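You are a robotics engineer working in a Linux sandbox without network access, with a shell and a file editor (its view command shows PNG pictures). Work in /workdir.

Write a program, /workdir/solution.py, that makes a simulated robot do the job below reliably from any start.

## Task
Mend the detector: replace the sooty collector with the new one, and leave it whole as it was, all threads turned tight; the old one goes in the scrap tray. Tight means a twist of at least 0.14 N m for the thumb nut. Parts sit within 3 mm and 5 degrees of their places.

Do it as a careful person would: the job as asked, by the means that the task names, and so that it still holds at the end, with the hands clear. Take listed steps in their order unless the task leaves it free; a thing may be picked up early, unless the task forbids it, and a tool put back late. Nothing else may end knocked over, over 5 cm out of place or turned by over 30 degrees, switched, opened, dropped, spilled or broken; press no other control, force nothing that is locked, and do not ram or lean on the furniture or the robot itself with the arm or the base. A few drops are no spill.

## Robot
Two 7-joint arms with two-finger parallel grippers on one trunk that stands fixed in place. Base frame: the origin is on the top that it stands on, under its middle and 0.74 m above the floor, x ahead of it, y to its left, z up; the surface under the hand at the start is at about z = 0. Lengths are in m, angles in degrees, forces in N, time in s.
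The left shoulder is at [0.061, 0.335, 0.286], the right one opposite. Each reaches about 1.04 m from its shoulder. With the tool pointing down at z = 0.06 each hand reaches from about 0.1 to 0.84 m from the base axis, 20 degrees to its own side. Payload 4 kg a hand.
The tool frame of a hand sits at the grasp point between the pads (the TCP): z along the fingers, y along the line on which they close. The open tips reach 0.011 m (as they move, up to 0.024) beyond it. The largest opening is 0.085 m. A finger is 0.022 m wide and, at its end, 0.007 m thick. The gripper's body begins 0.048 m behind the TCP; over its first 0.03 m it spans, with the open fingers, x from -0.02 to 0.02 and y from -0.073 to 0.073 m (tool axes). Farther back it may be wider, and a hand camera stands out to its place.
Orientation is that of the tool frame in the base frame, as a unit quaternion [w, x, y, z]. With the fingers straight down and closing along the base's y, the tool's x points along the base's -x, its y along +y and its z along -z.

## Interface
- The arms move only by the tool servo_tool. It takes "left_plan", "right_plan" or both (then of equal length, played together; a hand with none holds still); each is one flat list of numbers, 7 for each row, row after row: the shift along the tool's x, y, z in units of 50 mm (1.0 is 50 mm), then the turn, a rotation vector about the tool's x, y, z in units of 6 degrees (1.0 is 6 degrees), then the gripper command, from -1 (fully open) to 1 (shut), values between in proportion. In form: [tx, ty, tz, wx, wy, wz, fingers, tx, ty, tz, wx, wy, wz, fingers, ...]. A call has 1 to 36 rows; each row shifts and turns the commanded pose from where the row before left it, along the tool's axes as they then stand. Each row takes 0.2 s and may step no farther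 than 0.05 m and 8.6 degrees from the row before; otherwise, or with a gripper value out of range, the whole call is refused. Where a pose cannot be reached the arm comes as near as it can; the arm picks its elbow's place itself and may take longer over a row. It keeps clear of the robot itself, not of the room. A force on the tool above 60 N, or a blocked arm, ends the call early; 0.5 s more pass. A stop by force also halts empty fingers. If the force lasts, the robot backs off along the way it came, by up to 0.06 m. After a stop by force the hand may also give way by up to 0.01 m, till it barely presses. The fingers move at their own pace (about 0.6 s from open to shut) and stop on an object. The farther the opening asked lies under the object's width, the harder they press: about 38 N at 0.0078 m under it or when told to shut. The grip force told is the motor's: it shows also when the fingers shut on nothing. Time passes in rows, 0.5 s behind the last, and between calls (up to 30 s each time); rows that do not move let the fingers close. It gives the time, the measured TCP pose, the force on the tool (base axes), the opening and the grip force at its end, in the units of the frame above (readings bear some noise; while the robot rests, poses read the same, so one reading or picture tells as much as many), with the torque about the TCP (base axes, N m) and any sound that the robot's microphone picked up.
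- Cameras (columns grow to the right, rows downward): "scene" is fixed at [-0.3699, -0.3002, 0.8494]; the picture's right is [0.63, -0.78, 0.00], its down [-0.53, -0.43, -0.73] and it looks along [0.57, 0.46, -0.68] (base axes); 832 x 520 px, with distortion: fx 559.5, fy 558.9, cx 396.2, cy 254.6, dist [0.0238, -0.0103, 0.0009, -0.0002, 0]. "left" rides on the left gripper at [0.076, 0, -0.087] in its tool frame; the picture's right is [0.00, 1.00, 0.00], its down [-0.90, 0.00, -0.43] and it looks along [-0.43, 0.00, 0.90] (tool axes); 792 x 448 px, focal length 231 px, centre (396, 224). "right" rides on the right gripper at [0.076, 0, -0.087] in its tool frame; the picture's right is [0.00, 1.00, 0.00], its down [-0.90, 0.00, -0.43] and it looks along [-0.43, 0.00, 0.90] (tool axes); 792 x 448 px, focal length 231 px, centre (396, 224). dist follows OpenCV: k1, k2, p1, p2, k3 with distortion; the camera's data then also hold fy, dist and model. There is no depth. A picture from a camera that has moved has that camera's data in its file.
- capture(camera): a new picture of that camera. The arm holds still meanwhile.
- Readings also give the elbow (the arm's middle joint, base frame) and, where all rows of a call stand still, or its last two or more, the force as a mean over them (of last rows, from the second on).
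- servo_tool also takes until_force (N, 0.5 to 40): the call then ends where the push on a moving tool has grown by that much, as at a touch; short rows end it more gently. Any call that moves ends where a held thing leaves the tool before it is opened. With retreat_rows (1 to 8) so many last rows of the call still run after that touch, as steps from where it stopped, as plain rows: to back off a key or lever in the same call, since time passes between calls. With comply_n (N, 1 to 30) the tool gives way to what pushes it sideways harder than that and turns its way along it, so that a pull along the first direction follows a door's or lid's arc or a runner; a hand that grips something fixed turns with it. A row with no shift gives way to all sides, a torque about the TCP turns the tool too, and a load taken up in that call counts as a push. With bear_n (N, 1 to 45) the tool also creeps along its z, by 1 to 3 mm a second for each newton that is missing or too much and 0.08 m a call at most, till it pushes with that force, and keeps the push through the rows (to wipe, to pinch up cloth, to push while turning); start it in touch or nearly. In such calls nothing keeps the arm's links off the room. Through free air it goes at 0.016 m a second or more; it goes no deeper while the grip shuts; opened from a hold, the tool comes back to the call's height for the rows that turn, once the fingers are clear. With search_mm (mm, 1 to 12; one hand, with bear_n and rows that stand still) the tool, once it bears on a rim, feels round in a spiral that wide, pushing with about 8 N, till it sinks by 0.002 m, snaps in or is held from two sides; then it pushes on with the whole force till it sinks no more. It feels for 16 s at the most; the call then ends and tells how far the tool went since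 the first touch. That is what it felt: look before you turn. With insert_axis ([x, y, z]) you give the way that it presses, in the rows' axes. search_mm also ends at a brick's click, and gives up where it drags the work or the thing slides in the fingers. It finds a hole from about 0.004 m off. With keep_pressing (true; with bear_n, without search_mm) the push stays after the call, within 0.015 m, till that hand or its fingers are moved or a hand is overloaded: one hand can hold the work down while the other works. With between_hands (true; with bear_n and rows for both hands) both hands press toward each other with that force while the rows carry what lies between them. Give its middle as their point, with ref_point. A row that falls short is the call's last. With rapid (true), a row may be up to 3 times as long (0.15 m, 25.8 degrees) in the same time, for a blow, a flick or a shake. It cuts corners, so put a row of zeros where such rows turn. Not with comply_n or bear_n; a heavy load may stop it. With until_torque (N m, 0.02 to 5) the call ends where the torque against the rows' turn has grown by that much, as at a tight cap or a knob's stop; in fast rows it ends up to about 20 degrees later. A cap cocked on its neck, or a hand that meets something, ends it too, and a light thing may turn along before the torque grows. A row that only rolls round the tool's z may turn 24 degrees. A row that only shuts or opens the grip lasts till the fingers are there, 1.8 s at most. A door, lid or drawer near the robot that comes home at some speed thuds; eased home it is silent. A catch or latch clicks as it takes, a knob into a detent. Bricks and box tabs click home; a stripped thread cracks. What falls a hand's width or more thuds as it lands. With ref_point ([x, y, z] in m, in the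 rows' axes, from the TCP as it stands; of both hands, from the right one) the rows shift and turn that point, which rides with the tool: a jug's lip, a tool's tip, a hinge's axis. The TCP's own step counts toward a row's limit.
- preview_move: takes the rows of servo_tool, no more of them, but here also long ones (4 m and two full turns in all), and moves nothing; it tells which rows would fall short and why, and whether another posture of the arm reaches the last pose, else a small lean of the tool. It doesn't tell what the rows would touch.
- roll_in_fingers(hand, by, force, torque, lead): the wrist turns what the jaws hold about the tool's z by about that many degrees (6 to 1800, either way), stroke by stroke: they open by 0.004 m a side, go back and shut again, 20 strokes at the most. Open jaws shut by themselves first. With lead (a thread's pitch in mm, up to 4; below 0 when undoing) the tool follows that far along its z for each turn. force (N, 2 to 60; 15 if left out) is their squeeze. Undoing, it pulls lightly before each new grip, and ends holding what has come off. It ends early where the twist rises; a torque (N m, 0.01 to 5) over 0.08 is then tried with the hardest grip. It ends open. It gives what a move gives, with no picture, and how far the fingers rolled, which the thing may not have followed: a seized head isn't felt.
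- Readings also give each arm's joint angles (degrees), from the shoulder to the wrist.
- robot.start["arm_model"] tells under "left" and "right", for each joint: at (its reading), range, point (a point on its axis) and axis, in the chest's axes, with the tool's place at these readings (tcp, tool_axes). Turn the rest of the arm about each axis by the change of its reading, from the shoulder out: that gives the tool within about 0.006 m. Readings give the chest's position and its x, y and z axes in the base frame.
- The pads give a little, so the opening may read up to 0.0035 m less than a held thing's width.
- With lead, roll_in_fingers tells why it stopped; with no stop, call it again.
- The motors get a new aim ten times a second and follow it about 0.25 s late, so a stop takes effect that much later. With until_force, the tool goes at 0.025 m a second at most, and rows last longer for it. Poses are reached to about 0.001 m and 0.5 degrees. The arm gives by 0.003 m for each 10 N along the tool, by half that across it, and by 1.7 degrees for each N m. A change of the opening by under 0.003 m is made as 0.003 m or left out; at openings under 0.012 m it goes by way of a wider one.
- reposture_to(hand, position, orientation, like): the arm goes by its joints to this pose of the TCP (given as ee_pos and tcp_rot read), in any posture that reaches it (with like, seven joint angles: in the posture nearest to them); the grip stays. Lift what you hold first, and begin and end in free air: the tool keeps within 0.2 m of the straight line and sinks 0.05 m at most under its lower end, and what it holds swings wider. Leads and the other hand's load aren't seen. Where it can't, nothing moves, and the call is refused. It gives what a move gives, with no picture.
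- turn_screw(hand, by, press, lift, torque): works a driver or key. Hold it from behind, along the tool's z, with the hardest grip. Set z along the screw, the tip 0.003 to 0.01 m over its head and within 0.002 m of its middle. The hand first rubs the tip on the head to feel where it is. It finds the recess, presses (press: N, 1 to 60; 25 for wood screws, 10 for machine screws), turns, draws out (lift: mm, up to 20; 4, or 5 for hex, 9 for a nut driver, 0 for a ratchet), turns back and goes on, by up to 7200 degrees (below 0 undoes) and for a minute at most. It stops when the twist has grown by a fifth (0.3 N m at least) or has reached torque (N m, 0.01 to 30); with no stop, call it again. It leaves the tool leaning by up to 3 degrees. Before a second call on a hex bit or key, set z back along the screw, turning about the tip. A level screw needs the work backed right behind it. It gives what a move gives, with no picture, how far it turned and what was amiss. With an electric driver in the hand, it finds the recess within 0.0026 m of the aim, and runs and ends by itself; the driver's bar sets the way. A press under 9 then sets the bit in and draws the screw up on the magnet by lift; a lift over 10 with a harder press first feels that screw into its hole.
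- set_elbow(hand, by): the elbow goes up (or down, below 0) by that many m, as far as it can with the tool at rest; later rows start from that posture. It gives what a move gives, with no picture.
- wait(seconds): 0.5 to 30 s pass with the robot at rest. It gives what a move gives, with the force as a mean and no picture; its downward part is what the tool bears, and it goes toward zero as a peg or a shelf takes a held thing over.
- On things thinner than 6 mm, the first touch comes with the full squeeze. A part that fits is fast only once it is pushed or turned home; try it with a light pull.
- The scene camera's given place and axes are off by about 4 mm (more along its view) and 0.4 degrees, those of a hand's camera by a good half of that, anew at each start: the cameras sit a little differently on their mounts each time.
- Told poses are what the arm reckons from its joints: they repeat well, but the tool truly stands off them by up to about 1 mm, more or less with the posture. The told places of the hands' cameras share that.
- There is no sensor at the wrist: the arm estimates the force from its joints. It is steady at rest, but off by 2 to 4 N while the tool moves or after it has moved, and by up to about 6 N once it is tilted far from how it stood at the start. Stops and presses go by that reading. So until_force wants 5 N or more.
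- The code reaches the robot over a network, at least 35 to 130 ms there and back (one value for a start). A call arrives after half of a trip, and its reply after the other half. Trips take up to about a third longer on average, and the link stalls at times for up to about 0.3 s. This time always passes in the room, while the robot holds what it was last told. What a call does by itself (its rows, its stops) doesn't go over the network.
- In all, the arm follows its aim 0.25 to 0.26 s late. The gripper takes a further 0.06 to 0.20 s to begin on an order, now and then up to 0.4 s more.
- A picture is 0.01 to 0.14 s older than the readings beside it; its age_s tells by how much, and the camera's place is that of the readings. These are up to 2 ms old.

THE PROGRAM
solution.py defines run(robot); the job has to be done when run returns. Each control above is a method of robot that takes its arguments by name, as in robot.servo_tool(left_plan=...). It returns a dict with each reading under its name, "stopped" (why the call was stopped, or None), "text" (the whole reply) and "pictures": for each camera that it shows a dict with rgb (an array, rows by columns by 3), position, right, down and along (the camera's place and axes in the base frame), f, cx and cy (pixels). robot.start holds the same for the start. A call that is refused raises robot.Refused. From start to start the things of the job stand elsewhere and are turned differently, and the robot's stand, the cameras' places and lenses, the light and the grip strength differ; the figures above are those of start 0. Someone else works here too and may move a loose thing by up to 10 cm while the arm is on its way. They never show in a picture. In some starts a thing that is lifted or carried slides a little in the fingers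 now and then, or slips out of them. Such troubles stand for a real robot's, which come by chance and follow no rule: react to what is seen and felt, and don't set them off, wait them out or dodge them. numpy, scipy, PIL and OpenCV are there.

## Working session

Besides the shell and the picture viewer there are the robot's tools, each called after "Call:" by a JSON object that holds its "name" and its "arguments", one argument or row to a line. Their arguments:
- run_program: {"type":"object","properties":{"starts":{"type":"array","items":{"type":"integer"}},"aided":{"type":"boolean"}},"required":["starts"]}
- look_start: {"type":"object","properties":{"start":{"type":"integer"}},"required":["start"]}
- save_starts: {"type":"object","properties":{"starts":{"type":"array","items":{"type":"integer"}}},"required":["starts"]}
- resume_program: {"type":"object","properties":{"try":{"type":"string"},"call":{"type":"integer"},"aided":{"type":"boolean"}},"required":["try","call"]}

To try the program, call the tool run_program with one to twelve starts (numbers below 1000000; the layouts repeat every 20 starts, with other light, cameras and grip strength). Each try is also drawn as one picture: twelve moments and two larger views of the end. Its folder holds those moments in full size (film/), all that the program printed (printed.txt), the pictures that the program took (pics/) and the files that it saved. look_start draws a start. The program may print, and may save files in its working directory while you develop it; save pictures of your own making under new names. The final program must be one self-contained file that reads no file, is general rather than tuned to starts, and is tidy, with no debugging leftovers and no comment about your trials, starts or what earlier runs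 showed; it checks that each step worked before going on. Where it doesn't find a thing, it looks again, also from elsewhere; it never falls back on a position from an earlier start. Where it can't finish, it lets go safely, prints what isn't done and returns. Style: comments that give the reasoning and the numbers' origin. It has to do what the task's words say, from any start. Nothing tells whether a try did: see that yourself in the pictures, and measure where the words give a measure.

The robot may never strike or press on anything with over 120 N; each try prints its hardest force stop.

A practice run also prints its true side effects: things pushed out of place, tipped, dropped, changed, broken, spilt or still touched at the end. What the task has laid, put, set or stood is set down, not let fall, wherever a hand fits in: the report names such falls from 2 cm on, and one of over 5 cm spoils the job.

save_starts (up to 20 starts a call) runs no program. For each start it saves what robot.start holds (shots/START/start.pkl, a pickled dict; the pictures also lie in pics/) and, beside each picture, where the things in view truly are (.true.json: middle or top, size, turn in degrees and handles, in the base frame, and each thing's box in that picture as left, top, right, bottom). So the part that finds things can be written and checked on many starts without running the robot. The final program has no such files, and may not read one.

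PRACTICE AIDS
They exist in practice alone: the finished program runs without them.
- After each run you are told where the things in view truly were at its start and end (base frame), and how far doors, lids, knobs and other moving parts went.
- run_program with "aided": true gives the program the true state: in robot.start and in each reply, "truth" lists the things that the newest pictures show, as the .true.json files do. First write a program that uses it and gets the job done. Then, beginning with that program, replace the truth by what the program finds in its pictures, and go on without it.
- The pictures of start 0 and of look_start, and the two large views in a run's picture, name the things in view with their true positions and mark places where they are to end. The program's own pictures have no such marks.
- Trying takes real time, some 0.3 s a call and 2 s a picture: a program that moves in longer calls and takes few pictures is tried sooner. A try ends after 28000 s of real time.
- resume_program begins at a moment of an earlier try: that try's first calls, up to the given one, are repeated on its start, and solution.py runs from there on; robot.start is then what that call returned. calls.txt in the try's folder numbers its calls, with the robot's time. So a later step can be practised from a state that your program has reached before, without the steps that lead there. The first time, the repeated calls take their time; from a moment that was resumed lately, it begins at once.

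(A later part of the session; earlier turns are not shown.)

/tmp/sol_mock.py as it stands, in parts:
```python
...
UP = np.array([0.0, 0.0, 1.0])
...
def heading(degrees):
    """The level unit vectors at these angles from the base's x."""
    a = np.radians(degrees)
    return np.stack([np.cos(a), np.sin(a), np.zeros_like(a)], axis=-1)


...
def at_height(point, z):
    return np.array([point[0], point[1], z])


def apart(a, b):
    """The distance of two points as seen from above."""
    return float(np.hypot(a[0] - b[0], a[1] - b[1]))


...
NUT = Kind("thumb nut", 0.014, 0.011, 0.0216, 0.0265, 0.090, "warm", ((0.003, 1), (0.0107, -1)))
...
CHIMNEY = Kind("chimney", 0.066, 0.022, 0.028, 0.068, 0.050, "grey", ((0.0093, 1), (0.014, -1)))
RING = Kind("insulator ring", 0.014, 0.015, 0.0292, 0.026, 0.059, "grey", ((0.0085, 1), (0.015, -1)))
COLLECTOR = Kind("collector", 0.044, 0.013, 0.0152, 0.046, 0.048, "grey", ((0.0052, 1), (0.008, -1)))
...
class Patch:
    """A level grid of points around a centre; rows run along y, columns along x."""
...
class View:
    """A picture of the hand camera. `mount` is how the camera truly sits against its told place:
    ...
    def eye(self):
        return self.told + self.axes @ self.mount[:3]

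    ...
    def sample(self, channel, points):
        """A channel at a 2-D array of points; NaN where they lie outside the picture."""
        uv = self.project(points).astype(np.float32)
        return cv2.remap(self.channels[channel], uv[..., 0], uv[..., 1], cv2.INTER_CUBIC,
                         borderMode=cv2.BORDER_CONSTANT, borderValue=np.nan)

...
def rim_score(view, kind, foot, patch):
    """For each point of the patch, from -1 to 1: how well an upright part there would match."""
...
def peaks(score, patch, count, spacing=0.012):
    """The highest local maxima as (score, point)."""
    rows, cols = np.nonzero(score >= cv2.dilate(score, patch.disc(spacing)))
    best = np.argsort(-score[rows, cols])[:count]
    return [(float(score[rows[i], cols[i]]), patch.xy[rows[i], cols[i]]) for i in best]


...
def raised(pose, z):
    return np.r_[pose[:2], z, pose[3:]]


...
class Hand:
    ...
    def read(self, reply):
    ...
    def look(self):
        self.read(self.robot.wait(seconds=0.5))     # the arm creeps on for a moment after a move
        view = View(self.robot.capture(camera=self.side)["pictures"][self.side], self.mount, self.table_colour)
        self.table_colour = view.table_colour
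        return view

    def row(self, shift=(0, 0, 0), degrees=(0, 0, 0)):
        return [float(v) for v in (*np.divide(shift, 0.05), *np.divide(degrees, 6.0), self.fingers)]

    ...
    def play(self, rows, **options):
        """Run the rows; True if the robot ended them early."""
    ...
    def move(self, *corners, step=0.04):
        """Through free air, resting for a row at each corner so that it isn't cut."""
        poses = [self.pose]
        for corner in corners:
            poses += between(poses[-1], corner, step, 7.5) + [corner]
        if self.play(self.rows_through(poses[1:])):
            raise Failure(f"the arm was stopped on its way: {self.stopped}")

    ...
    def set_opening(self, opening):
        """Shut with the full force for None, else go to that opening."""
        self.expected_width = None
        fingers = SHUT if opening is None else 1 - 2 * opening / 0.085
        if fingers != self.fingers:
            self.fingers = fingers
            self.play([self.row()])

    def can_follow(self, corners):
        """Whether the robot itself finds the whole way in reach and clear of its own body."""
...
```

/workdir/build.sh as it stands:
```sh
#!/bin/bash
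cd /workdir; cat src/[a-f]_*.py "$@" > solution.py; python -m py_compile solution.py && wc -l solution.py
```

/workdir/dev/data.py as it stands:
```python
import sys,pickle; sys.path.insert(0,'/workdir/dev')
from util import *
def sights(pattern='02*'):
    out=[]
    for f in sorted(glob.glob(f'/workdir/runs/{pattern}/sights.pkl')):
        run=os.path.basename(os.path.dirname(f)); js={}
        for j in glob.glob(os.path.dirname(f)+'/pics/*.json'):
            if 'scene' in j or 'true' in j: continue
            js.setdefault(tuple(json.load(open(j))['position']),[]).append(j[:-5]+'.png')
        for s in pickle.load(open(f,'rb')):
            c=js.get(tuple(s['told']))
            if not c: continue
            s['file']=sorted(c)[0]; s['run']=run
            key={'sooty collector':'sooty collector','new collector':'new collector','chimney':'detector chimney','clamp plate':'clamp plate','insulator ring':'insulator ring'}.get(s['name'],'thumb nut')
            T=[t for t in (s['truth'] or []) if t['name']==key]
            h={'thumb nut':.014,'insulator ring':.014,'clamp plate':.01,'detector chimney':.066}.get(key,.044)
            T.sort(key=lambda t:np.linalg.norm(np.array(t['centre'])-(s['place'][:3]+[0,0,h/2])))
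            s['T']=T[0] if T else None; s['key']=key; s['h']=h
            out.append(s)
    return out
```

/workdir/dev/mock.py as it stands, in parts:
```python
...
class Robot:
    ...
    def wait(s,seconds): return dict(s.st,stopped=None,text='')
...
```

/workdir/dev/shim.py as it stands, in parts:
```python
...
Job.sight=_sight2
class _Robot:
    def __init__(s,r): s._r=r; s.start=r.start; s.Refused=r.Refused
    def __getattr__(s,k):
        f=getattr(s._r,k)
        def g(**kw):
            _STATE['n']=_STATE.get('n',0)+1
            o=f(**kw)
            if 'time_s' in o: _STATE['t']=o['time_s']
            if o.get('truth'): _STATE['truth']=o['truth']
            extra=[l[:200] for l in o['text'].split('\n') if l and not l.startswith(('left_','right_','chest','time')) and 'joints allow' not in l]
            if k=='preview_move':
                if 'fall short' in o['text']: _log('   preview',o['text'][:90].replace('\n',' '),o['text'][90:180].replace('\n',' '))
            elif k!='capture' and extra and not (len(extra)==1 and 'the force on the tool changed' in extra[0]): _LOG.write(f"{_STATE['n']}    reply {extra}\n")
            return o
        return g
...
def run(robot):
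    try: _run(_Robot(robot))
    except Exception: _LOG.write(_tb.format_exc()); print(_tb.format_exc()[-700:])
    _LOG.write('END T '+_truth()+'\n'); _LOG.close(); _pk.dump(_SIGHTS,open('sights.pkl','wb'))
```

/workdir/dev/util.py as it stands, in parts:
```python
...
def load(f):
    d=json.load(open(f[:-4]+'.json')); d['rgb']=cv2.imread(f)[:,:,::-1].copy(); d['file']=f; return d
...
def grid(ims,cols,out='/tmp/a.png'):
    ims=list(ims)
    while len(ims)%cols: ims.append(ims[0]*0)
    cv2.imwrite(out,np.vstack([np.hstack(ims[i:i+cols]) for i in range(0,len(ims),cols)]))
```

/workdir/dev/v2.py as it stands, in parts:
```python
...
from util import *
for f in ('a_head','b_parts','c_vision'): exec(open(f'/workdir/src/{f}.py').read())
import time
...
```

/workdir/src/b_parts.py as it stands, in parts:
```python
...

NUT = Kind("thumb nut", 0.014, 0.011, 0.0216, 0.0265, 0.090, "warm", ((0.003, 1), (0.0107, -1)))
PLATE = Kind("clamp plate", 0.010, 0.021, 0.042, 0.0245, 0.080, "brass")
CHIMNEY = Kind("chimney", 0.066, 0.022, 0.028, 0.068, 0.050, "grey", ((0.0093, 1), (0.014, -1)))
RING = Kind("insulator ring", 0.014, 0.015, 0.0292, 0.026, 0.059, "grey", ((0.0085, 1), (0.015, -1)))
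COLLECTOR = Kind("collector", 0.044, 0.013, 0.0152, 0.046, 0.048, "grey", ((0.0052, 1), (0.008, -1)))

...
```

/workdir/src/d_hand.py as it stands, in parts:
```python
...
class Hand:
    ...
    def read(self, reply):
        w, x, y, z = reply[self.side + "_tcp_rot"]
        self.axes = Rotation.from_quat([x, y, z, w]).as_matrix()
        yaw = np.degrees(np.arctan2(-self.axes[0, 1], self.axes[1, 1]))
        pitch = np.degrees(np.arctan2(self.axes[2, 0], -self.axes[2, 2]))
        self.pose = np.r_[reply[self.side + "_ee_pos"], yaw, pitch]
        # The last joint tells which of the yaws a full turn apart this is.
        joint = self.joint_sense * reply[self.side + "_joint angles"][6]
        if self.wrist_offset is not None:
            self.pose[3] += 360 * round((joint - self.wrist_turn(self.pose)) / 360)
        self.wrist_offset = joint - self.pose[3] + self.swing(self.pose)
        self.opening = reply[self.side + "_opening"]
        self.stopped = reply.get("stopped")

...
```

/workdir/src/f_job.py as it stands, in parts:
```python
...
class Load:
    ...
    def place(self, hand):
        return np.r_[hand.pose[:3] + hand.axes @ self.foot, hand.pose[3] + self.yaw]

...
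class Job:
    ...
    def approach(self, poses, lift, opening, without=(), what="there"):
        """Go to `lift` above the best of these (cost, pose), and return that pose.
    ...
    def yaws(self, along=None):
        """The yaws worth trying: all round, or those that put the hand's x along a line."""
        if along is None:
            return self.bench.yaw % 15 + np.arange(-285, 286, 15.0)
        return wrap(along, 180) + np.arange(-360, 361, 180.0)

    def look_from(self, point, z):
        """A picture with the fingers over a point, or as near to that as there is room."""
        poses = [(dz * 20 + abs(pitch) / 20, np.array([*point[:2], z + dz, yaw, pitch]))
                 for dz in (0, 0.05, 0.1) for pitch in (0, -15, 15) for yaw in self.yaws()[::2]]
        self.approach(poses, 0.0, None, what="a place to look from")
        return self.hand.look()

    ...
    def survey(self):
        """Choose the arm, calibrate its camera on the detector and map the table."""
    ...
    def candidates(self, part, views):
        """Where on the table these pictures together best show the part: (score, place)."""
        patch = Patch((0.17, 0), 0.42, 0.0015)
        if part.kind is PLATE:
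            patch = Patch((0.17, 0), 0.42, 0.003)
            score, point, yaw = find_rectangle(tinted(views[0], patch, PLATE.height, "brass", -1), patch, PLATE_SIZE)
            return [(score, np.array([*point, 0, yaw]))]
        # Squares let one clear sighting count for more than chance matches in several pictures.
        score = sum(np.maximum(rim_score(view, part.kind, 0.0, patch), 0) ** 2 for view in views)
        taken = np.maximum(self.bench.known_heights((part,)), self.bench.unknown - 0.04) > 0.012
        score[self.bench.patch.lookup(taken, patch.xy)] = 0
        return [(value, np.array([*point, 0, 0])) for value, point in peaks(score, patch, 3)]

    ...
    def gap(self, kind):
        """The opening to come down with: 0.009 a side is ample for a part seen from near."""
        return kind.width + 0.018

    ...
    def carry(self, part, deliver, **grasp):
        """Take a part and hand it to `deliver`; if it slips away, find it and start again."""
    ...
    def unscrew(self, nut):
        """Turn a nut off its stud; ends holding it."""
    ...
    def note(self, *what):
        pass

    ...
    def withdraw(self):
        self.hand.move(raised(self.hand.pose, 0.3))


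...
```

View /tmp/a.png

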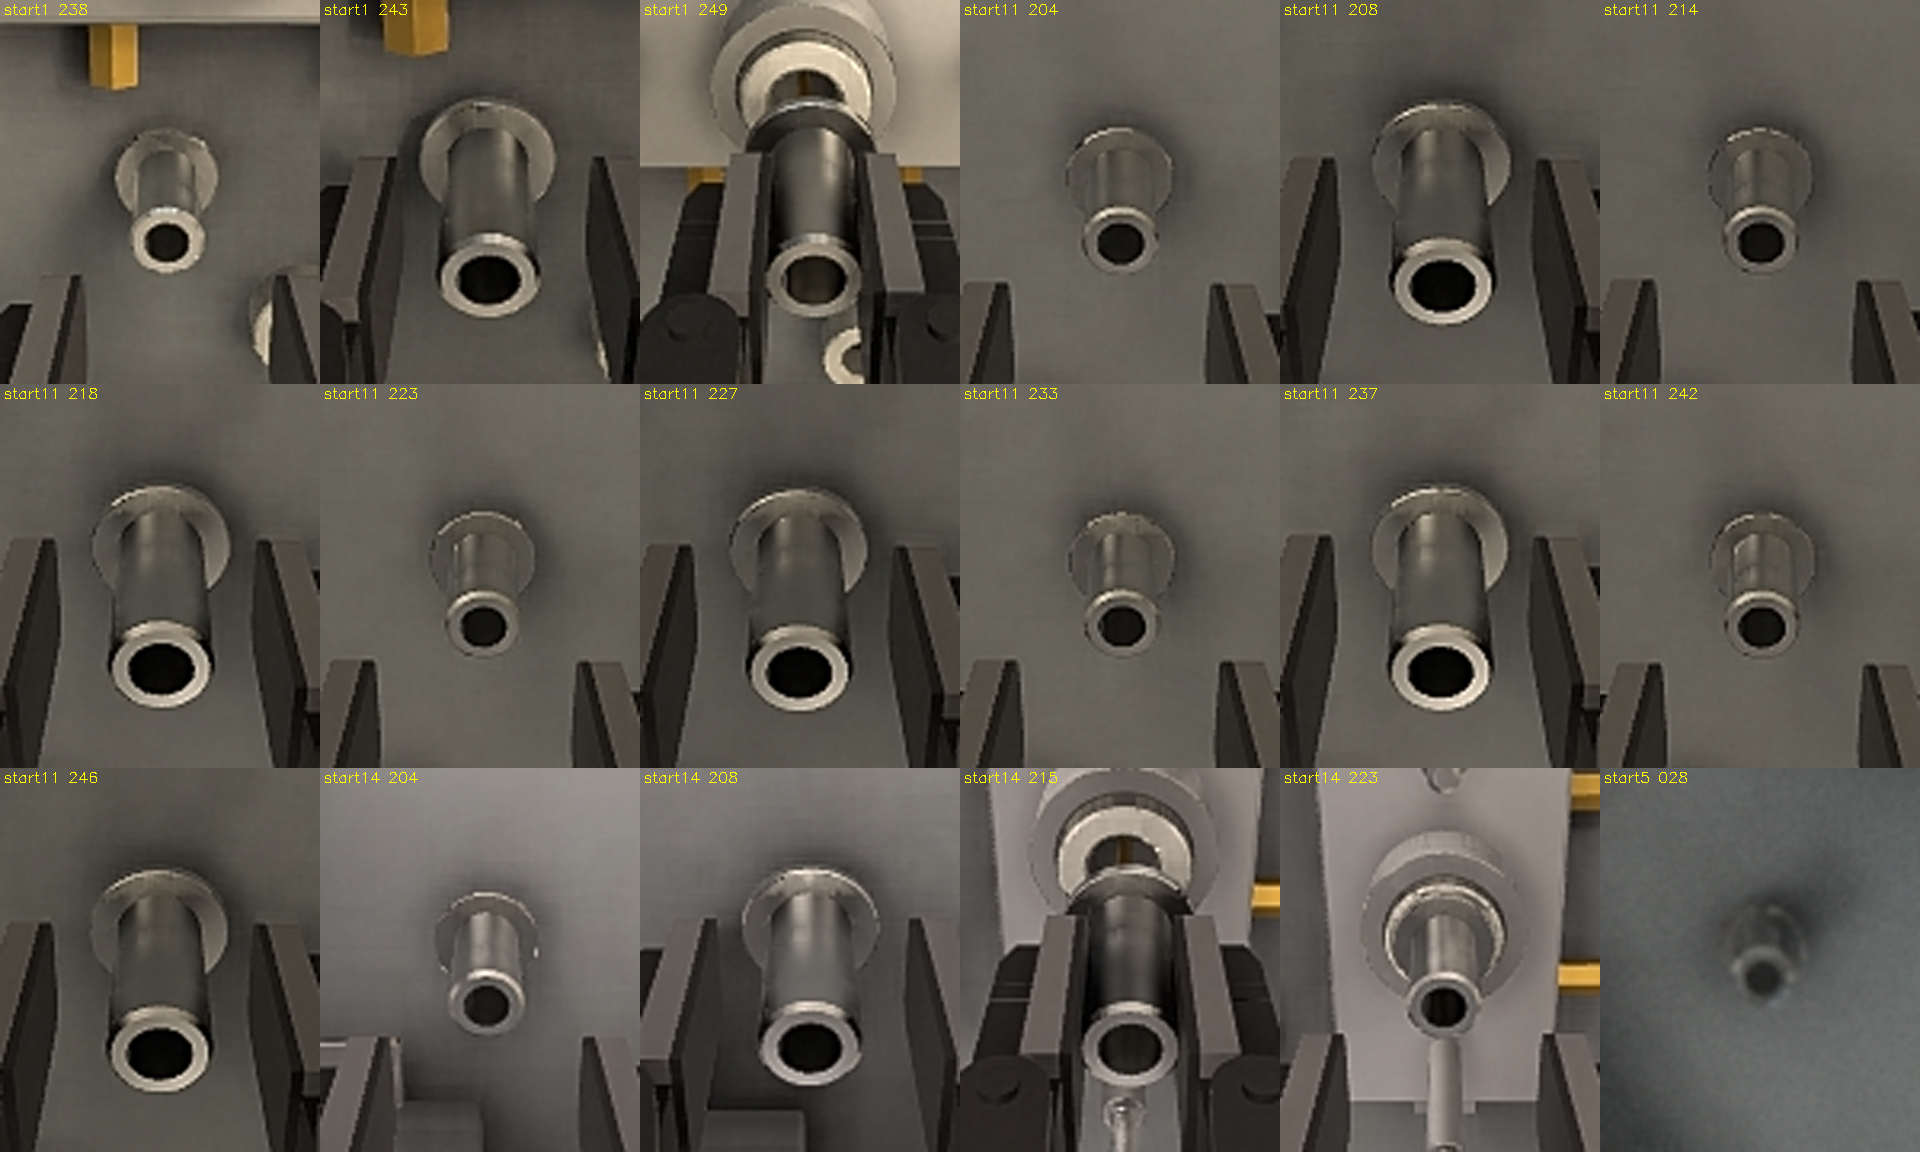

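```bash
cd /workdir && python - <<'E'
import sys; sys.path.insert(0,'/workdir/dev')
from util import *
import pickle
ims=[]
for s in range(20):
    d=pickle.load(open(f'/workdir/shots/{s}/start.pkl','rb'))
    side=max(('left','right'),key=lambda k:abs(d[k+'_ee_pos'][1]))
    print(s,side,d[side+'_ee_pos'],d[side+'_joint angles'],d[side+'_elbow'])
    im=cv2.resize(d['pictures']['scene']['rgb'][:,:,::-1],None,fx=0.47,fy=0.47,interpolation=cv2.INTER_AREA); cv2.putText(im,str(s),(3,20),0,0.7,(0,255,255),2); ims.append(im)
grid(ims,5)
E
sed -n 1,40p runs/020_start13/log.txt | cut -c1-150 | tail -14
```

```text
0 left [0.4346, 0.4521, 0.3963] [13.4, 12.1, 41.3, 78.9, -8.0, 91.9, -153.1] [0.1521, 0.315, 0.6958]
1 left [0.4057, 0.5594, 0.3788] [-11.9, 14.4, 29.8, 78.0, -7.1, 89.4, -139.0] [0.1639, 0.358, 0.6931]
2 left [0.4314, 0.5441, 0.3124] [-4.6, 18.2, 35.6, 86.5, -10.7, 78.7, -139.1] [0.1939, 0.3472, 0.684]
3 left [0.3335, 0.4896, 0.3797] [-26.7, 0.3, 3.8, 92.9, 0.0, 86.8, -149.6] [0.0599, 0.3359, 0.707]
4 left [0.366, 0.4481, 0.3725] [-3.3, 1.5, 18.7, 93.0, -0.5, 85.5, -158.0] [0.0731, 0.3362, 0.7061]
5 left [0.428, 0.4579, 0.3826] [15.7, 11.8, 45.0, 82.2, -8.4, 89.3, -151.3] [0.1488, 0.3119, 0.697]
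6 left [0.4586, 0.5423, 0.3538] [-2.7, 21.1, 39.0, 75.6, -13.1, 87.8, -139.8] [0.2149, 0.344, 0.677]
7 left [0.4182, 0.4667, 0.3462] [11.3, 10.9, 40.2, 89.3, -7.1, 82.5, -150.7] [0.1439, 0.3199, 0.698]
8 left [0.4137, 0.4622, 0.3032] [29.4, 15.9, 65.0, 97.3, -14.9, 76.2, -141.7] [0.1701, 0.278, 0.6889]
9 left [0.3685, 0.5072, 0.3931] [-2.1, 5.5, 31.8, 85.5, -2.9, 89.7, -146.2] [0.1028, 0.338, 0.7039]
10 left [0.4294, 0.6541, 0.2915] [-29.1, 26.2, 19.9, 76.3, -8.8, 78.9, -131.2] [0.2211, 0.426, 0.6623]
11 left [0.4263, 0.5445, 0.3067] [-9.2, 17.1, 29.0, 87.9, -8.4, 77.1, -141.0] [0.1838, 0.3571, 0.687]
12 left [0.4183, 0.4671, 0.3372] [8.3, 10.8, 36.2, 90.7, -6.5, 80.6, -151.5] [0.1431, 0.3251, 0.6979]
13 left [0.3986, 0.3691, 0.3157] [-129.0, -41.1, -71.7, 98.3, -38.9, 95.5, -121.8] [0.2289, 0.1052, 0.5989]
14 left [0.3779, 0.5587, 0.3308] [-18.4, 11.4, 21.9, 89.9, -4.3, 79.5, -139.3] [0.1391, 0.362, 0.6981]
15 left [0.4586, 0.5651, 0.3253] [-11.3, 22.2, 29.7, 77.7, -10.8, 83.0, -139.5] [0.217, 0.3682, 0.674]
16 left [0.4163, 0.5983, 0.3122] [-21.5, 19.5, 22.5, 82.8, -7.5, 79.1, -135.8] [0.1911, 0.3882, 0.682]
17 left [0.4319, 0.616, 0.3165] [-22.5, 22.7, 23.5, 77.6, -8.9, 81.5, -134.3] [0.21, 0.398, 0.6731]
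18 left [0.3407, 0.5264, 0.3836] [-21.8, 3.6, 14.6, 88.8, -1.0, 87.7, -143.7] [0.0839, 0.3462, 0.7059]
19 right [0.3868, -0.4929, 0.3888] [1.8, 7.1, 33.4, 84.8, -3.9, 89.3, -148.5] [0.1151, -0.335, 0.7031]
10 t=3    preview right hand would fall short: row 3, 4, 5, 6 (row 3: the arm would meet the other arm; shor t by 0.031 m and 13.0 degrees; another po
11 t=3    preview right hand would fall short: row 3, 4, 5, 6, 7 (row 3: the arm would meet the other arm; s hort by 0.022 m and 0.0 degrees; another 
12 t=3    preview right hand would fall short: row 3, 4, 5, 6, 7 (row 3: the arm would meet the other arm; s hort by 0.022 m and 0.0 degrees; another 
13 t=3    preview right hand would fall short: row 3, 4, 5, 6 (row 3: the arm would meet the other arm; shor t by 0.024 m and 5.0 degrees; another pos
14 t=3    preview right hand would fall short: row 3, 4, 5, 6 (row 3: the arm would meet the other arm; shor t by 0.024 m and 5.0 degrees; another pos
15 t=3    preview right hand would fall short: row 3, 4, 5, 6 (row 3: the arm would meet the other arm; shor t by 0.024 m and 10.0 degrees; another po
16 t=3    preview right hand would fall short: row 3, 4, 5, 6 (row 3: the arm would meet the other arm; shor t by 0.031 m and 13.0 degrees; another po
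17 t=3    preview right hand would fall short: row 3, 4, 5, 6 (row 3: the arm would meet the other arm; shor t by 0.022 m and 0.0 degrees; another pos
18 t=3    preview right hand would fall short: row 3, 4, 5, 6 (row 3: the arm would meet the other arm; shor t by 0.022 m and 0.0 degrees; another pos
19 t=3    preview right hand would fall short: row 3, 4, 5, 6 (row 3: the arm would meet the other arm; shor t by 0.024 m and 5.0 degrees; another pos
20 t=3    preview right hand would fall short: row 3, 4, 5, 6 (row 3: the arm would meet the other arm; shor t by 0.024 m and 5.0 degrees; another pos
21 t=3    preview right hand would fall short: row 3, 4, 5, 6 (row 3: the arm would meet the other arm; shor t by 0.022 m and 0.0 degrees; another pos
22 t=3    preview right hand would fall short: row 3, 4, 5, 6 (row 3: the arm would meet the other arm; shor t by 0.022 m and 0.0 degrees; another pos
END T new c[0.084, 0.199, 0.022]y22.0t0 detec[0.138, 0.085, 0.083]y-90.0t0 clamp[0.138, 0.085, 0.085]y-90.0t0 thumb[0.138, 0.135, 0.097]y-90.0t0 thumb
```

View /tmp/a.png

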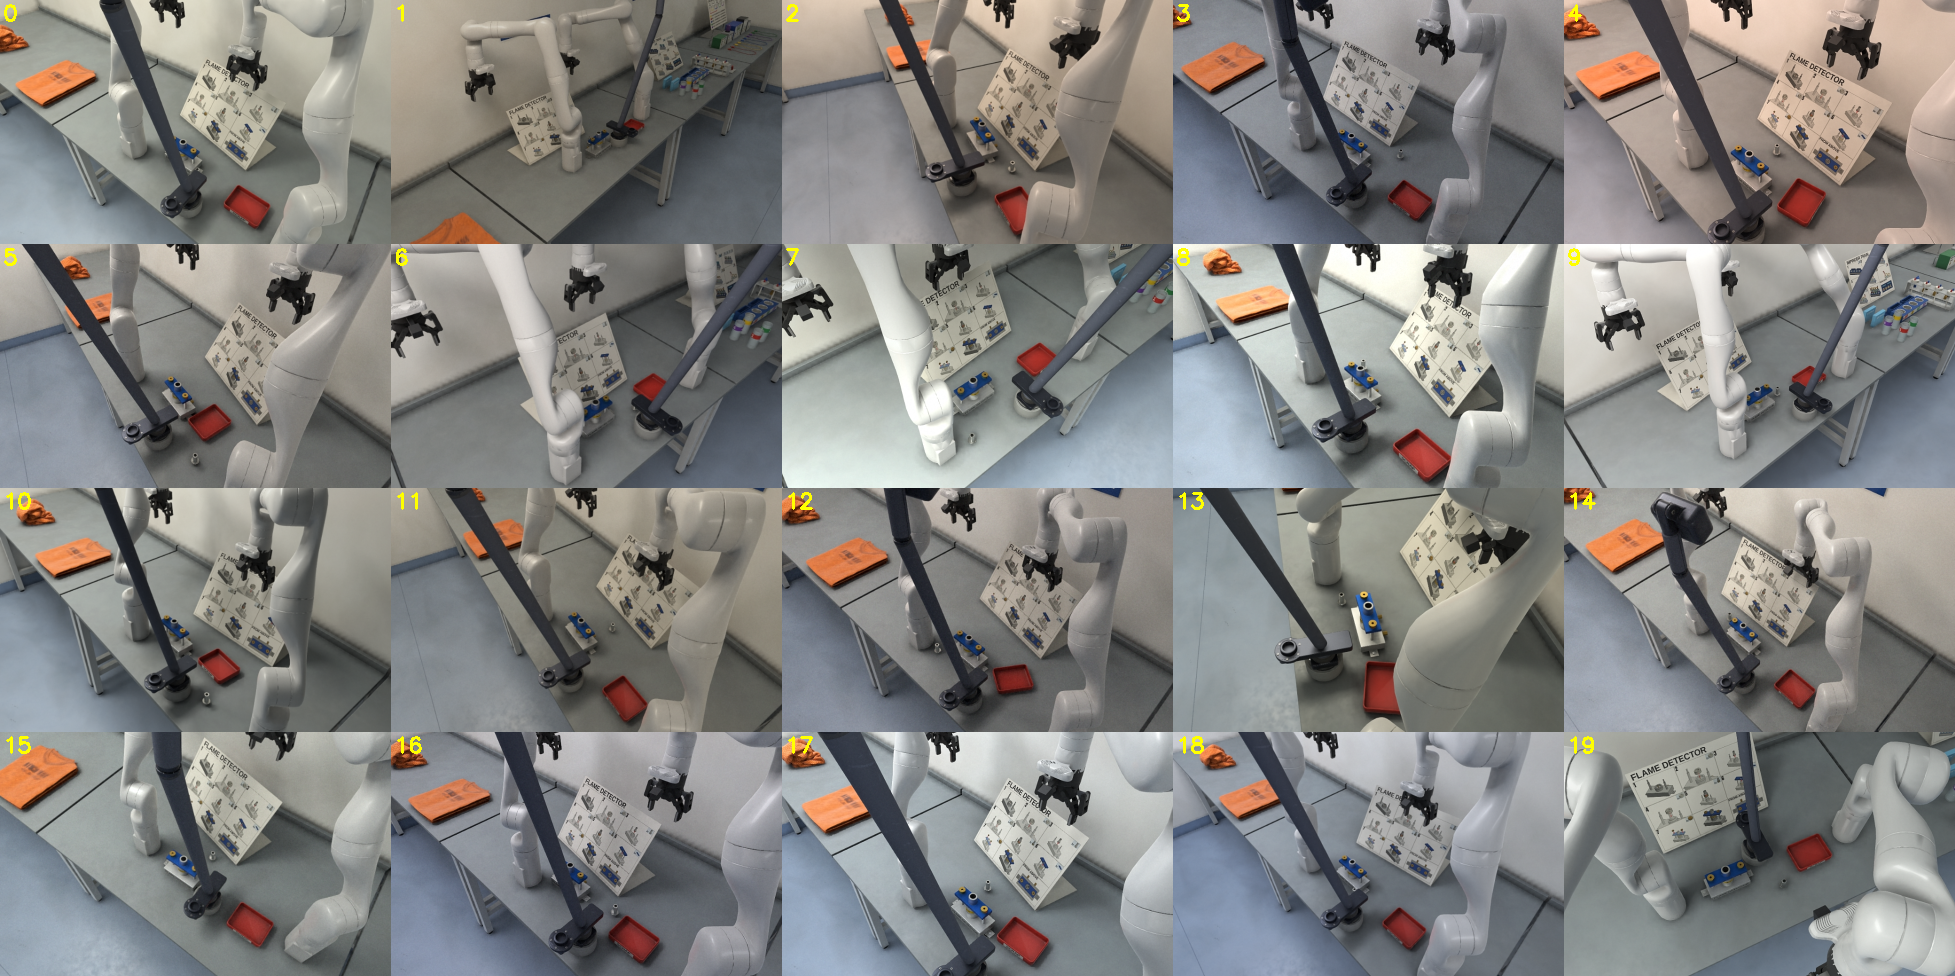

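```bash
cd /workdir && cat > /tmp/r.py <<'E'
import sys; sys.path.insert(0,'/workdir/dev')
from data import *
for f in ('a_head','b_parts','c_vision'): exec(open(f'/workdir/src/{f}.py').read())
import dataclasses
S=sights()
ims=[]
for key,K in (('new collector',COLLECTOR),('detector chimney',CHIMNEY),('insulator ring',RING),('thumb nut',NUT)):
    acc=[]
    for s in S:
        T=s['T']
        if s['key']!=key or not T or s['held'] or abs(T['centre'][2]-s['h']/2)>0.001 or T['tilt']>1 or apart(T['centre'],s['place'])>0.005 or s['run'].endswith('start5'): continue
        v=View(load(s['file']),s['mount'],s['colour'])
        # centre by symmetry of the bore
        best=None; c=np.array(T['centre'][:2])
        n=heading(np.arange(0,360,10.)); rr=np.arange(0.001,0.026,0.0001)
        r0=K.rims[0][0]
        def prof(c,z): return v.sample('grey' if key!='thumb nut' else 'warm',at_height(c,z)+rr[None,:,None]*n[:,None])
        pa=Patch(c,0.005+K.radius,0.0004); sc=rim_score(v,dataclasses.replace(K,rims=K.rims[:1]),0,pa); sc[np.linalg.norm(pa.xy-c,axis=-1)>0.005]=-1; c=peaks(cv2.GaussianBlur(sc,(0,0),2),pa,1)[0][1]
        for it in range(4):
            d=ndimage.gaussian_filter1d(prof(c,K.height),2,axis=1,order=1); w=np.abs(rr-r0)<0.0015
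            re=rr[w][d[:,w].argmax(1)]
            x=least_squares(lambda x:x[0]+n[:,:2]@x[1:]-re,[r0,0,0],loss='soft_l1',f_scale=0.0002).x; c=c+x[1:]
        d=ndimage.gaussian_filter1d(prof(c,K.height),2,axis=1,order=1); w=np.abs(rr-K.rims[1][0])<0.0018
        ro=rr[w][d[:,w].argmin(1)]
        # edge map in (r,z): camera-facing side and flanks
        az=np.degrees(np.arctan2(*(v.eye[:2]-c)[::-1]))
        zz=np.arange(-0.004,K.height+0.004,0.0002); m=0
        for a in (-60,-45,-30,-15,0,15,30,45,60):
            im=v.sample('grey',at_height(c,0)+rr[None,:,None]*heading(az+a)+zz[:,None,None]*UP); m=m+np.abs(ndimage.gaussian_filter1d(im,2,axis=1,order=1))
        if v.eye[2]-K.height<0.12: acc.append(np.nan_to_num(m))
        print(key,s['run'],round(v.eye[2]-K.height,3),'bore',round(x[0]*1e3,2),'outer',round(np.median(ro)*1e3,2),np.round((c-T['centre'][:2])*1e3,1))
    m=np.mean(acc,0); m=np.clip(m/np.percentile(m,99)*255,0,255).astype(np.uint8)[::-1]
    m=cv2.resize(m,(500,m.shape[0]*4)) ; m=cv2.cvtColor(cv2.resize(m,(1000,m.shape[0])),cv2.COLOR_GRAY2BGR)
    ims.append(m)
E
python /tmp/r.py
```

```text
new collector 020_start1 0.138 bore 4.81 outer 7.7 [0.5 1. ]
new collector 020_start1 0.088 bore 4.84 outer 7.3 [0.4 1. ]
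new collector 020_start11 0.134 bore 4.86 outer 7.2 [-1.1 -0.7]
new collector 020_start11 0.086 bore 4.89 outer 7.2 [-1. -1.]
new collector 020_start11 0.135 bore 4.86 outer 7.15 [-0.9 -0.5]
new collector 020_start11 0.086 bore 4.87 outer 7.2 [-1.1 -1.1]
new collector 020_start11 0.135 bore 4.8 outer 7.2 [-0.9 -0.7]
new collector 020_start11 0.086 bore 4.86 outer 7.2 [-1.3 -1.1]
new collector 020_start11 0.136 bore 4.87 outer 7.1 [-0.9 -0.5]
new collector 020_start11 0.085 bore 4.86 outer 7.2 [-1.2 -0.9]
new collector 020_start11 0.136 bore 4.87 outer 7.1 [-0.8 -0.7]
new collector 020_start11 0.086 bore 4.88 outer 7.2 [-1.2 -1. ]
new collector 020_start14 0.137 bore 5.51 outer 7.85 [1.2 1.3]
new collector 020_start14 0.088 bore 4.83 outer 7.25 [ 1.1 -0.1]
detector chimney 020_start1 0.136 bore 9.36 outer 12.9 [-0.3  1.6]
detector chimney 020_start1 0.085 bore 9.37 outer 12.95 [-0.2  1.4]
detector chimney 020_start14 0.137 bore 9.38 outer 13.6 [ 0.8 -0.5]
detector chimney 020_start14 0.087 bore 9.39 outer 13.0 [ 1.  -0.7]
insulator ring 020_start1 0.146 bore 8.27 outer 14.9 [-0.5  1. ]
insulator ring 020_start1 0.096 bore 8.21 outer 14.9 [-0.2  1. ]
insulator ring 020_start14 0.148 bore 8.18 outer 14.9 [0.6 0.4]
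insulator ring 020_start14 0.097 bore 8.21 outer 14.9 [0.5 0.5]
thumb nut 020_start1 0.148 bore 3.17 outer 10.5 [-0.6  0.6]
thumb nut 020_start1 0.099 bore 3.19 outer 10.5 [-0.6  0.6]
thumb nut 020_start1 0.149 bore 3.17 outer 10.5 [-1.3  0.5]
thumb nut 020_start1 0.099 bore 3.21 outer 10.5 [-0.9  0.7]
thumb nut 020_start14 0.148 bore 3.12 outer 10.5 [ 1.1 -0.2]
thumb nut 020_start14 0.098 bore 3.19 outer 10.5 [ 0.5 -0.3]
thumb nut 020_start14 0.148 bore 3.23 outer 10.4 [0.2 0.1]
thumb nut 020_start14 0.098 bore 3.21 outer 10.5 [ 0.3 -0.2]
thumb nut 020_start6 0.209 bore 3.17 outer 10.3 [1.6 0.6]
```

```bash
cd /workdir && python - <<'E'
p='dev/shim.py'; s=open(p).read()
s=s.replace('''class _Robot:''','''_LOOKS=[]
_look=Hand.look
def _look2(self,*a,**k):
    v=_look(self,*a,**k); _LOOKS.append(dict(told=v.told,mount=v.mount,colour=v.table_colour,truth=_STATE.get('truth'),pose=self.pose.copy(),opening=self.opening,n=_STATE['n'])); return v
Hand.look=_look2
class _Robot:''')
s=s.replace("_pk.dump(_SIGHTS,open('sights.pkl','wb'))","_pk.dump(_SIGHTS,open('sights.pkl','wb')); _pk.dump(_LOOKS,open('looks.pkl','wb'))")
open(p,'w').write(s)
p='src/b_parts.py'; s=open(p).read()
s=s.replace("((0.003, 1), (0.0107, -1))","((0.0032, 1), (0.0105, -1))").replace("((0.0093, 1), (0.014, -1))","((0.0094, 1), (0.013, -1))").replace("((0.0085, 1), (0.015, -1))","((0.0082, 1), (0.0149, -1))").replace("((0.0052, 1), (0.008, -1))","((0.00485, 1), (0.0072, -1))")
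s=s.replace("0.028, 0.068, 0.050","0.028, 0.058, 0.050").replace("0.0152, 0.046, 0.048","0.0152, 0.039, 0.048")
open(p,'w').write(s)
E
cat > dev/e15.py <<'E'

def run(robot):
    rng=np.random.default_rng(int(abs(robot.start['left_ee_pos'][0])*1e4))
    idle=max(("left","right"),key=lambda s:abs(robot.start[s+"_ee_pos"][1])); sg=1 if idle=='left' else -1
    r=robot.start
    if abs(r[idle+'_elbow'][1])<0.27:
        r=robot.set_elbow(hand=idle,by=0.15); print(r[idle+'_elbow'],r[idle+'_joint angles'],r[idle+'_ee_pos'])
    h=Hand(robot,idle); h.read(r); goal=np.array([0.33,sg*0.62,max(h.pose[2],0.36),0,0]); way=[raised(h.pose,goal[2]),goal]
    print(h.can_follow(way)); h.move(*way); r=robot.wait(seconds=0.5); print(r[idle+'_elbow'],r[idle+'_joint angles'])
    job=Job(robot); job.survey(); hand=job.hand; bench=job.bench
    def drop():
        load=job.load; kind=load.part.kind
        room=bench.room((load.part,)); cells=bench.patch.xy[room>0.035]; cells=cells[(np.linalg.norm(cells-bench.centre,axis=1)<0.26)&(cells[:,0]>0.08)]
        poses=[(rng.random()*3,load.pose((*c,rng.uniform(0.03,0.11)),y)) for c in cells[rng.integers(len(cells),size=20)] for y in job.yaws()[::3]]
        pose=job.approach(poses,0.0,job.gap(kind))
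        job.note('drop',load.part.name,load.place(hand))
        hand.expected_width=None; d=hand.axes.T@heading(rng.uniform(0,360))*0.006
        rows=[hand.row(d)]; hand.fingers=1-2*job.gap(kind)/0.085; rows+=[hand.row(d)]*3
        load.part.place=at_height(load.place(hand),0).tolist()+[0]; load.part.place=np.array(load.part.place); job.load=None
        hand.play(rows); robot.wait(seconds=1.5); hand.move(raised(hand.pose,hand.pose[2]+0.04))
    try:
        for nut in job.nuts: job.unscrew(nut); job.carry(nut,drop)
        for p in (job.plate,job.chimney,job.ring,job.old,job.new): job.carry(p,drop)
    except Failure as e: print(e)
    hand.set_opening(0.085); seen={}
    for pt in ((0.2,0),(0.2,0.16),(0.2,-0.12),(0.12,0.1)):
        try: job.look_from(pt,0.24)
        except Failure: continue
        for t in _STATE['truth']:
            if t['name'] not in('leaflet','scrap tray'): seen[(t['name'],tuple(np.round(t['centre'][:2],2)))]=t
    bench.parts=[]
    for t in seen.values():
        print(t['name'],t['centre'],t['tilt'])
        if t['name']=='insulator ring' and abs(t['centre'][2]-0.049)<0.002: continue
        for z in (0.15,0.11):
            try:
                job.approach([(rng.random()*2+abs(p)/10,np.array([*(np.array(t['centre'][:2])+rng.normal(0,0.006,2)),z+dz,y,p])) for y in job.yaws()[::2] for p in (0,15,-15) for dz in (0,0.04)],0.0,None); hand.look()
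            except Failure: pass
    job.withdraw()
E
./build.sh dev/e15.py dev/shim.py
```

```text
1249 solution.py
```

Call:
{"name": "run_program", "arguments": {
  "starts": [2,3,4,7,8,9,13,15],
  "aided": true
}}

```text
start 2: the program ran to its end; ended at 252 s after 415 calls; force stops 0; side effects: none; picture: runs/021_start2/film.png
truly, at the start (base frame, m): new collector middle [0.182, -0.018, 0.022], turned 170.0 degrees; detector chimney middle [0.138, 0.135, 0.083], turned -90.0 degrees; clamp plate middle [0.138, 0.135, 0.085], turned -90.0 degrees; thumb nut middle [0.138, 0.185, 0.097], turned -90.0 degrees; thumb nut middle [0.138, 0.085, 0.097], turned -90.0 degrees; scrap tray top [0.118, -0.165, 0.004], turned -90.0 degrees; leaflet middle [0.337, 0.163, 0.133], turned -86.0 degrees
truly, at the end (base frame, m): new collector middle [0.182, -0.018, 0.022], turned 170.0 degrees; detector chimney middle [0.138, 0.135, 0.083], turned -90.0 degrees; clamp plate middle [0.138, 0.135, 0.085], turned -90.0 degrees; thumb nut middle [0.183, 0.31, 0.007], turned 15.0 degrees; thumb nut middle [0.276, -0.102, 0.007], turned 155.0 degrees; scrap tray top [0.118, -0.165, 0.004], turned -90.0 degrees; leaflet middle [0.337, 0.163, 0.133], turned -86.0 degrees
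True
[0.1509, 0.3631, 0.695] [-16.0, 12.7, 40.4, 84.9, -8.2, 85.4, -123.7]
found no clear way to the clamp plate

start 3: the program ran to its end; ended at 213 s after 81 calls; force stops 0; side effects: none; picture: runs/021_start3/film.png
truly, at the start (base frame, m): new collector middle [0.258, -0.018, 0.022], turned 24.0 degrees; detector chimney middle [0.138, 0.135, 0.083], turned -90.0 degrees; clamp plate middle [0.138, 0.135, 0.085], turned -90.0 degrees; thumb nut middle [0.138, 0.185, 0.097], turned -90.0 degrees; thumb nut middle [0.138, 0.085, 0.097], turned -90.0 degrees; scrap tray top [0.118, -0.165, 0.004], turned -90.0 degrees; leaflet middle [0.377, 0.252, 0.133], turned -93.0 degrees
truly, at the end (base frame, m): new collector middle [0.258, -0.018, 0.022], turned 24.0 degrees; detector chimney middle [0.138, 0.135, 0.083], turned -90.0 degrees; clamp plate middle [0.138, 0.135, 0.085], turned -90.0 degrees; thumb nut middle [0.059, 0.215, 0.007], turned 61.0 degrees; thumb nut middle [0.196, 0.295, 0.007], turned 42.0 degrees; sooty collector middle [0.138, 0.135, 0.07], turned -90.0 degrees; scrap tray top [0.118, -0.165, 0.004], turned -90.0 degrees; leaflet middle [0.377, 0.252, 0.133], turned -93.0 degrees; scrap tray middle [0.118, -0.165, 0.013], turned -90.0 degrees
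True
[0.1222, 0.384, 0.6989] [-37.1, 11.0, 12.9, 80.9, -2.4, 88.3, -130.2]
Traceback (most recent call last):
  File "solution.py", line 1247, in run
    try: _run(_Robot(robot))
         ~~~~^^^^^^^^^^^^^^^
  File "solution.py", line 1177, in run
    for nut in job.nuts: job.unscrew(nut); job.carry(nut,drop)
                         ~~~~~~~~~~~^^^^^
  File "solution.py", line 1057, in unscrew
    self.grip(nut)
    ~~~~~~~~~^^^^^
  File "solution.py", line 855, in grip
    raise Slipped
<run_path>.Slipped

start 4: the program ran to its end; ended at 357 s after 205 calls; force stops 0; side effects: none; picture: runs/021_start4/film.png
truly, at the start (base frame, m): new collector middle [0.281, 0.146, 0.022], turned -114.0 degrees; detector chimney middle [0.138, 0.135, 0.083], turned -90.0 degrees; clamp plate middle [0.138, 0.135, 0.085], turned -90.0 degrees; thumb nut middle [0.138, 0.185, 0.097], turned -90.0 degrees; thumb nut middle [0.138, 0.085, 0.097], turned -90.0 degrees; scrap tray top [0.184, -0.045, 0.004], turned 11.0 degrees; leaflet middle [0.441, 0.111, 0.133], turned -96.0 degrees; scrap tray middle [0.184, -0.045, 0.013], turned 11.0 degrees
truly, at the end (base frame, m): insulator ring middle [0.138, 0.135, 0.049], turned -90.0 degrees; new collector middle [0.281, 0.146, 0.022], turned -114.0 degrees; insulator ring middle [0.139, 0.136, 0.093], turned -88.0 degrees; detector chimney middle [0.187, 0.306, 0.033], turned -90.0 degrees; clamp plate middle [0.273, 0.069, 0.005], turned -91.0 degrees; thumb nut middle [0.326, 0.287, 0.007], turned 134.0 degrees; thumb nut middle [0.35, 0.283, 0.011], turned 43.0 degrees; sooty collector middle [0.138, 0.135, 0.07], turned -90.0 degrees; scrap tray top [0.183, -0.046, 0.004], turned 10.0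 degrees; scrap tray middle [0.183, -0.046, 0.013], turned 10.0 degrees; leaflet middle [0.441, 0.111, 0.133], turned -96.0 degrees
True
[0.1389, 0.3701, 0.6969] [-22.5, 11.7, 31.7, 82.6, -6.1, 87.4, -126.1]
found no clear way to there
insulator ring [0.139, 0.136, 0.093] 12
new collector [0.281, 0.146, 0.022] 0
detector chimney [0.187, 0.306, 0.033] 0
clamp plate [0.273, 0.069, 0.005] 0
thumb nut [0.326, 0.287, 0.007] 0
thumb nut [0.35, 0.283, 0.011] 90
sooty collector [0.138, 0.135, 0.07] 0

start 7: the program ran to its end; ended at 342 s after 177 calls; force stops 0; side effects: none; picture: runs/021_start7/film.png
truly, at the start (base frame, m): new collector middle [0.017, 0.235, 0.022], turned -124.0 degrees; detector chimney middle [0.138, 0.135, 0.083], turned -90.0 degrees; clamp plate middle [0.138, 0.135, 0.085], turned -90.0 degrees; thumb nut middle [0.138, 0.185, 0.097], turned -90.0 degrees; thumb nut middle [0.138, 0.085, 0.097], turned -90.0 degrees; scrap tray top [0.118, -0.165, 0.004], turned -90.0 degrees; leaflet middle [0.372, 0.019, 0.133], turned -84.0 degrees
truly, at the end (base frame, m): new collector middle [0.017, 0.235, 0.022], turned -124.0 degrees; detector chimney middle [0.138, 0.135, 0.083], turned -94.0 degrees; clamp plate middle [0.221, -0.11, 0.005], turned -102.0 degrees; thumb nut middle [0.176, -0.078, 0.007], turned -37.0 degrees; thumb nut middle [0.227, 0.268, 0.007], turned 157.0 degrees; sooty collector middle [0.138, 0.135, 0.07], turned -91.0 degrees; scrap tray top [0.117, -0.165, 0.004], turned -90.0 degrees; leaflet middle [0.373, 0.019, 0.133], turned -84.0 degrees; scrap tray middle [0.117, -0.165, 0.013], turned -90.0 degrees
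True
[0.16, 0.3568, 0.6941] [-10.7, 13.6, 47.8, 85.1, -10.0, 85.8, -121.5]
found no clear way to there
new collector [0.017, 0.235, 0.022] 0
detector chimney [0.138, 0.135, 0.083] 0
clamp plate [0.221, -0.11, 0.005] 0
thumb nut [0.176, -0.078, 0.007] 180
thumb nut [0.227, 0.268, 0.007] 0
sooty collector [0.138, 0.135, 0.07] 0

start 8: the program ran to its end; ended at 418 s after 241 calls; force stops 0; side effects: none; picture: runs/021_start8/film.png
truly, at the start (base frame, m): new collector middle [0.231, 0.239, 0.022], turned 154.0 degrees; detector chimney middle [0.138, 0.135, 0.083], turned -90.0 degrees; clamp plate middle [0.138, 0.135, 0.085], turned -90.0 degrees; thumb nut middle [0.138, 0.185, 0.097], turned -90.0 degrees; thumb nut middle [0.138, 0.085, 0.097], turned -90.0 degrees; scrap tray top [0.118, -0.165, 0.004], turned -90.0 degrees; leaflet middle [0.442, 0.056, 0.133], turned -105.0 degrees
truly, at the end (base frame, m): insulator ring middle [0.138, 0.134, 0.049], turned -90.0 degrees; new collector middle [0.176, 0.344, 0.022], turned 57.0 degrees; insulator ring middle [0.295, 0.11, 0.007], turned -48.0 degrees; detector chimney middle [0.205, -0.073, 0.033], turned -81.0 degrees; clamp plate middle [0.289, 0.268, 0.005], turned -92.0 degrees; thumb nut middle [0.19, 0.058, 0.007], turned 77.0 degrees; thumb nut middle [0.246, 0.041, 0.007], turned 74.0 degrees; sooty collector middle [0.135, -0.007, 0.022], turned -29.0 degrees; scrap tray top [0.118, -0.165, 0.004], turned -90.0 degrees; scrap tray middle [0.118, -0.165, 0.013], turned -90.0 degrees; leaflet middle [0.442, 0.056, 0.133], turned -105.0 degrees
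True
[0.1931, 0.338, 0.6849] [0.7, 17.6, 66.3, 85.4, -16.1, 87.4, -114.7]
insulator ring [0.138, 0.134, 0.049] 0
new collector [0.176, 0.344, 0.022] 0
insulator ring [0.295, 0.11, 0.007] 0
detector chimney [0.205, -0.073, 0.033] 0
clamp plate [0.289, 0.268, 0.005] 0
thumb nut [0.19, 0.058, 0.007] 180
thumb nut [0.246, 0.041, 0.007] 0
sooty collector [0.135, -0.007, 0.022] 0

start 9: the program ran to its end; ended at 402 s after 523 calls; force stops 0; side effects: none; picture: runs/021_start9/film.png
truly, at the start (base frame, m): new collector middle [0.145, 0.011, 0.022], turned 163.0 degrees; detector chimney middle [0.138, 0.135, 0.083], turned -90.0 degrees; clamp plate middle [0.138, 0.135, 0.085], turned -90.0 degrees; thumb nut middle [0.138, 0.185, 0.097], turned -90.0 degrees; thumb nut middle [0.138, 0.085, 0.097], turned -90.0 degrees; scrap tray top [0.118, -0.165, 0.004], turned -90.0 degrees; leaflet middle [0.45, 0.164, 0.133], turned -81.0 degrees
truly, at the end (base frame, m): insulator ring middle [0.138, 0.135, 0.049], turned -92.0 degrees; new collector middle [0.176, 0.308, 0.022], turned -61.0 degrees; insulator ring middle [0.25, 0.062, 0.007], turned -125.0 degrees; detector chimney middle [0.332, -0.04, 0.033], turned -91.0 degrees; clamp plate middle [0.265, 0.194, 0.005], turned -57.0 degrees; thumb nut middle [0.229, -0.103, 0.007], turned 30.0 degrees; thumb nut middle [0.241, -0.027, 0.009], turned 113.0 degrees; sooty collector middle [0.277, 0.301, 0.011], turned -34.0 degrees; scrap tray top [0.118, -0.165, 0.004], turned -90.0 degrees; leaflet middle [0.45, 0.164, 0.133], turned -81.0 degrees
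True
[0.1469, 0.364, 0.6962] [-17.3, 12.3, 39.2, 79.0, -7.7, 91.4, -124.3]
The first thumb nut slipped; looking for it.

start 13: the program ran to its end; ended at 379 s after 563 calls; force stops 0; side effects: none; picture: runs/021_start13/film.png
truly, at the start (base frame, m): new collector middle [0.084, 0.199, 0.022], turned 22.0 degrees; detector chimney middle [0.138, 0.085, 0.083], turned -90.0 degrees; clamp plate middle [0.138, 0.085, 0.085], turned -90.0 degrees; thumb nut middle [0.138, 0.135, 0.097], turned -90.0 degrees; thumb nut middle [0.138, 0.035, 0.097], turned -90.0 degrees; scrap tray top [0.137, -0.103, 0.004], turned 73.0 degrees; leaflet middle [0.446, 0.186, 0.133], turned -84.0 degrees; scrap tray middle [0.137, -0.103, 0.013], turned 73.0 degrees
truly, at the end (base frame, m): insulator ring middle [0.138, 0.085, 0.049], turned -90.0 degrees; new collector middle [0.085, 0.2, 0.022], turned 20.0 degrees; insulator ring middle [0.259, 0.103, 0.007], turned -44.0 degrees; detector chimney middle [0.211, -0.052, 0.034], turned -74.0 degrees; clamp plate middle [0.261, 0.208, 0.005], turned -90.0 degrees; thumb nut middle [0.3, 0.099, 0.007], turned -143.0 degrees; thumb nut middle [0.257, -0.135, 0.007], turned -25.0 degrees; sooty collector middle [0.328, -0.08, 0.022], turned -72.0 degrees; scrap tray middle [0.131, -0.106, 0.013], turned 74.0 degrees; leaflet middle [0.446, 0.186, 0.133], turned -84.0 degrees
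[0.1019, 0.3011, 0.7039] [-165.5, -6.1, -151.9, 99.1, -2.9, 75.5, -165.9] [0.3986, 0.3695, 0.3157]
False
[0.308, 0.299, 0.625] [-175.5, -35.5, -84.0, 83.3, -35.9, 98.8, -93.5]
found no clear way to there

start 15: the program ran to its end; ended at 434 s after 245 calls; force stops 0; side effects: none; picture: runs/021_start15/film.png
truly, at the start (base frame, m): new collector middle [0.162, 0.089, 0.022], turned 103.0 degrees; detector chimney middle [0.038, 0.135, 0.083], turned -90.0 degrees; clamp plate middle [0.038, 0.135, 0.085], turned -90.0 degrees; thumb nut middle [0.038, 0.185, 0.097], turned -90.0 degrees; thumb nut middle [0.038, 0.085, 0.097], turned -90.0 degrees; scrap tray top [0.018, -0.165, 0.004], turned -90.0 degrees; leaflet middle [0.346, 0.171, 0.133], turned -107.0 degrees
truly, at the end (base frame, m): insulator ring middle [0.038, 0.135, 0.049], turned -91.0 degrees; new collector middle [0.162, 0.089, 0.022], turned 103.0 degrees; insulator ring middle [0.203, -0.07, 0.007], turned -43.0 degrees; detector chimney middle [0.154, 0.366, 0.021], turned 134.0 degrees; clamp plate middle [0.174, 0.159, 0.005], turned -61.0 degrees; thumb nut middle [0.104, 0.011, 0.007], turned 18.0 degrees; thumb nut middle [0.123, -0.089, 0.007], turned 26.0 degrees; sooty collector middle [0.038, 0.135, 0.07], turned -101.0 degrees; scrap tray top [0.018, -0.165, 0.004], turned -90.0 degrees; leaflet middle [0.346, 0.171, 0.133], turned -107.0 degrees; scrap tray middle [0.018, -0.165, 0.013], turned -90.0 degrees
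True
[0.144, 0.368, 0.6971] [-20.3, 12.1, 34.3, 84.7, -6.8, 85.3, -125.4]
found no clear way to there
insulator ring [0.038, 0.135, 0.049] 0
new collector [0.162, 0.089, 0.022] 0
insulator ring [0.203, -0.07, 0.007] 0
detector chimney [0.154, 0.366, 0.021] 103
clamp plate [0.174, 0.159, 0.005] 0
thumb nut [0.104, 0.011, 0.007] 0
thumb nut [0.123, -0.089, 0.007] 0
sooty collector [0.038, 0.135, 0.07] 0
```

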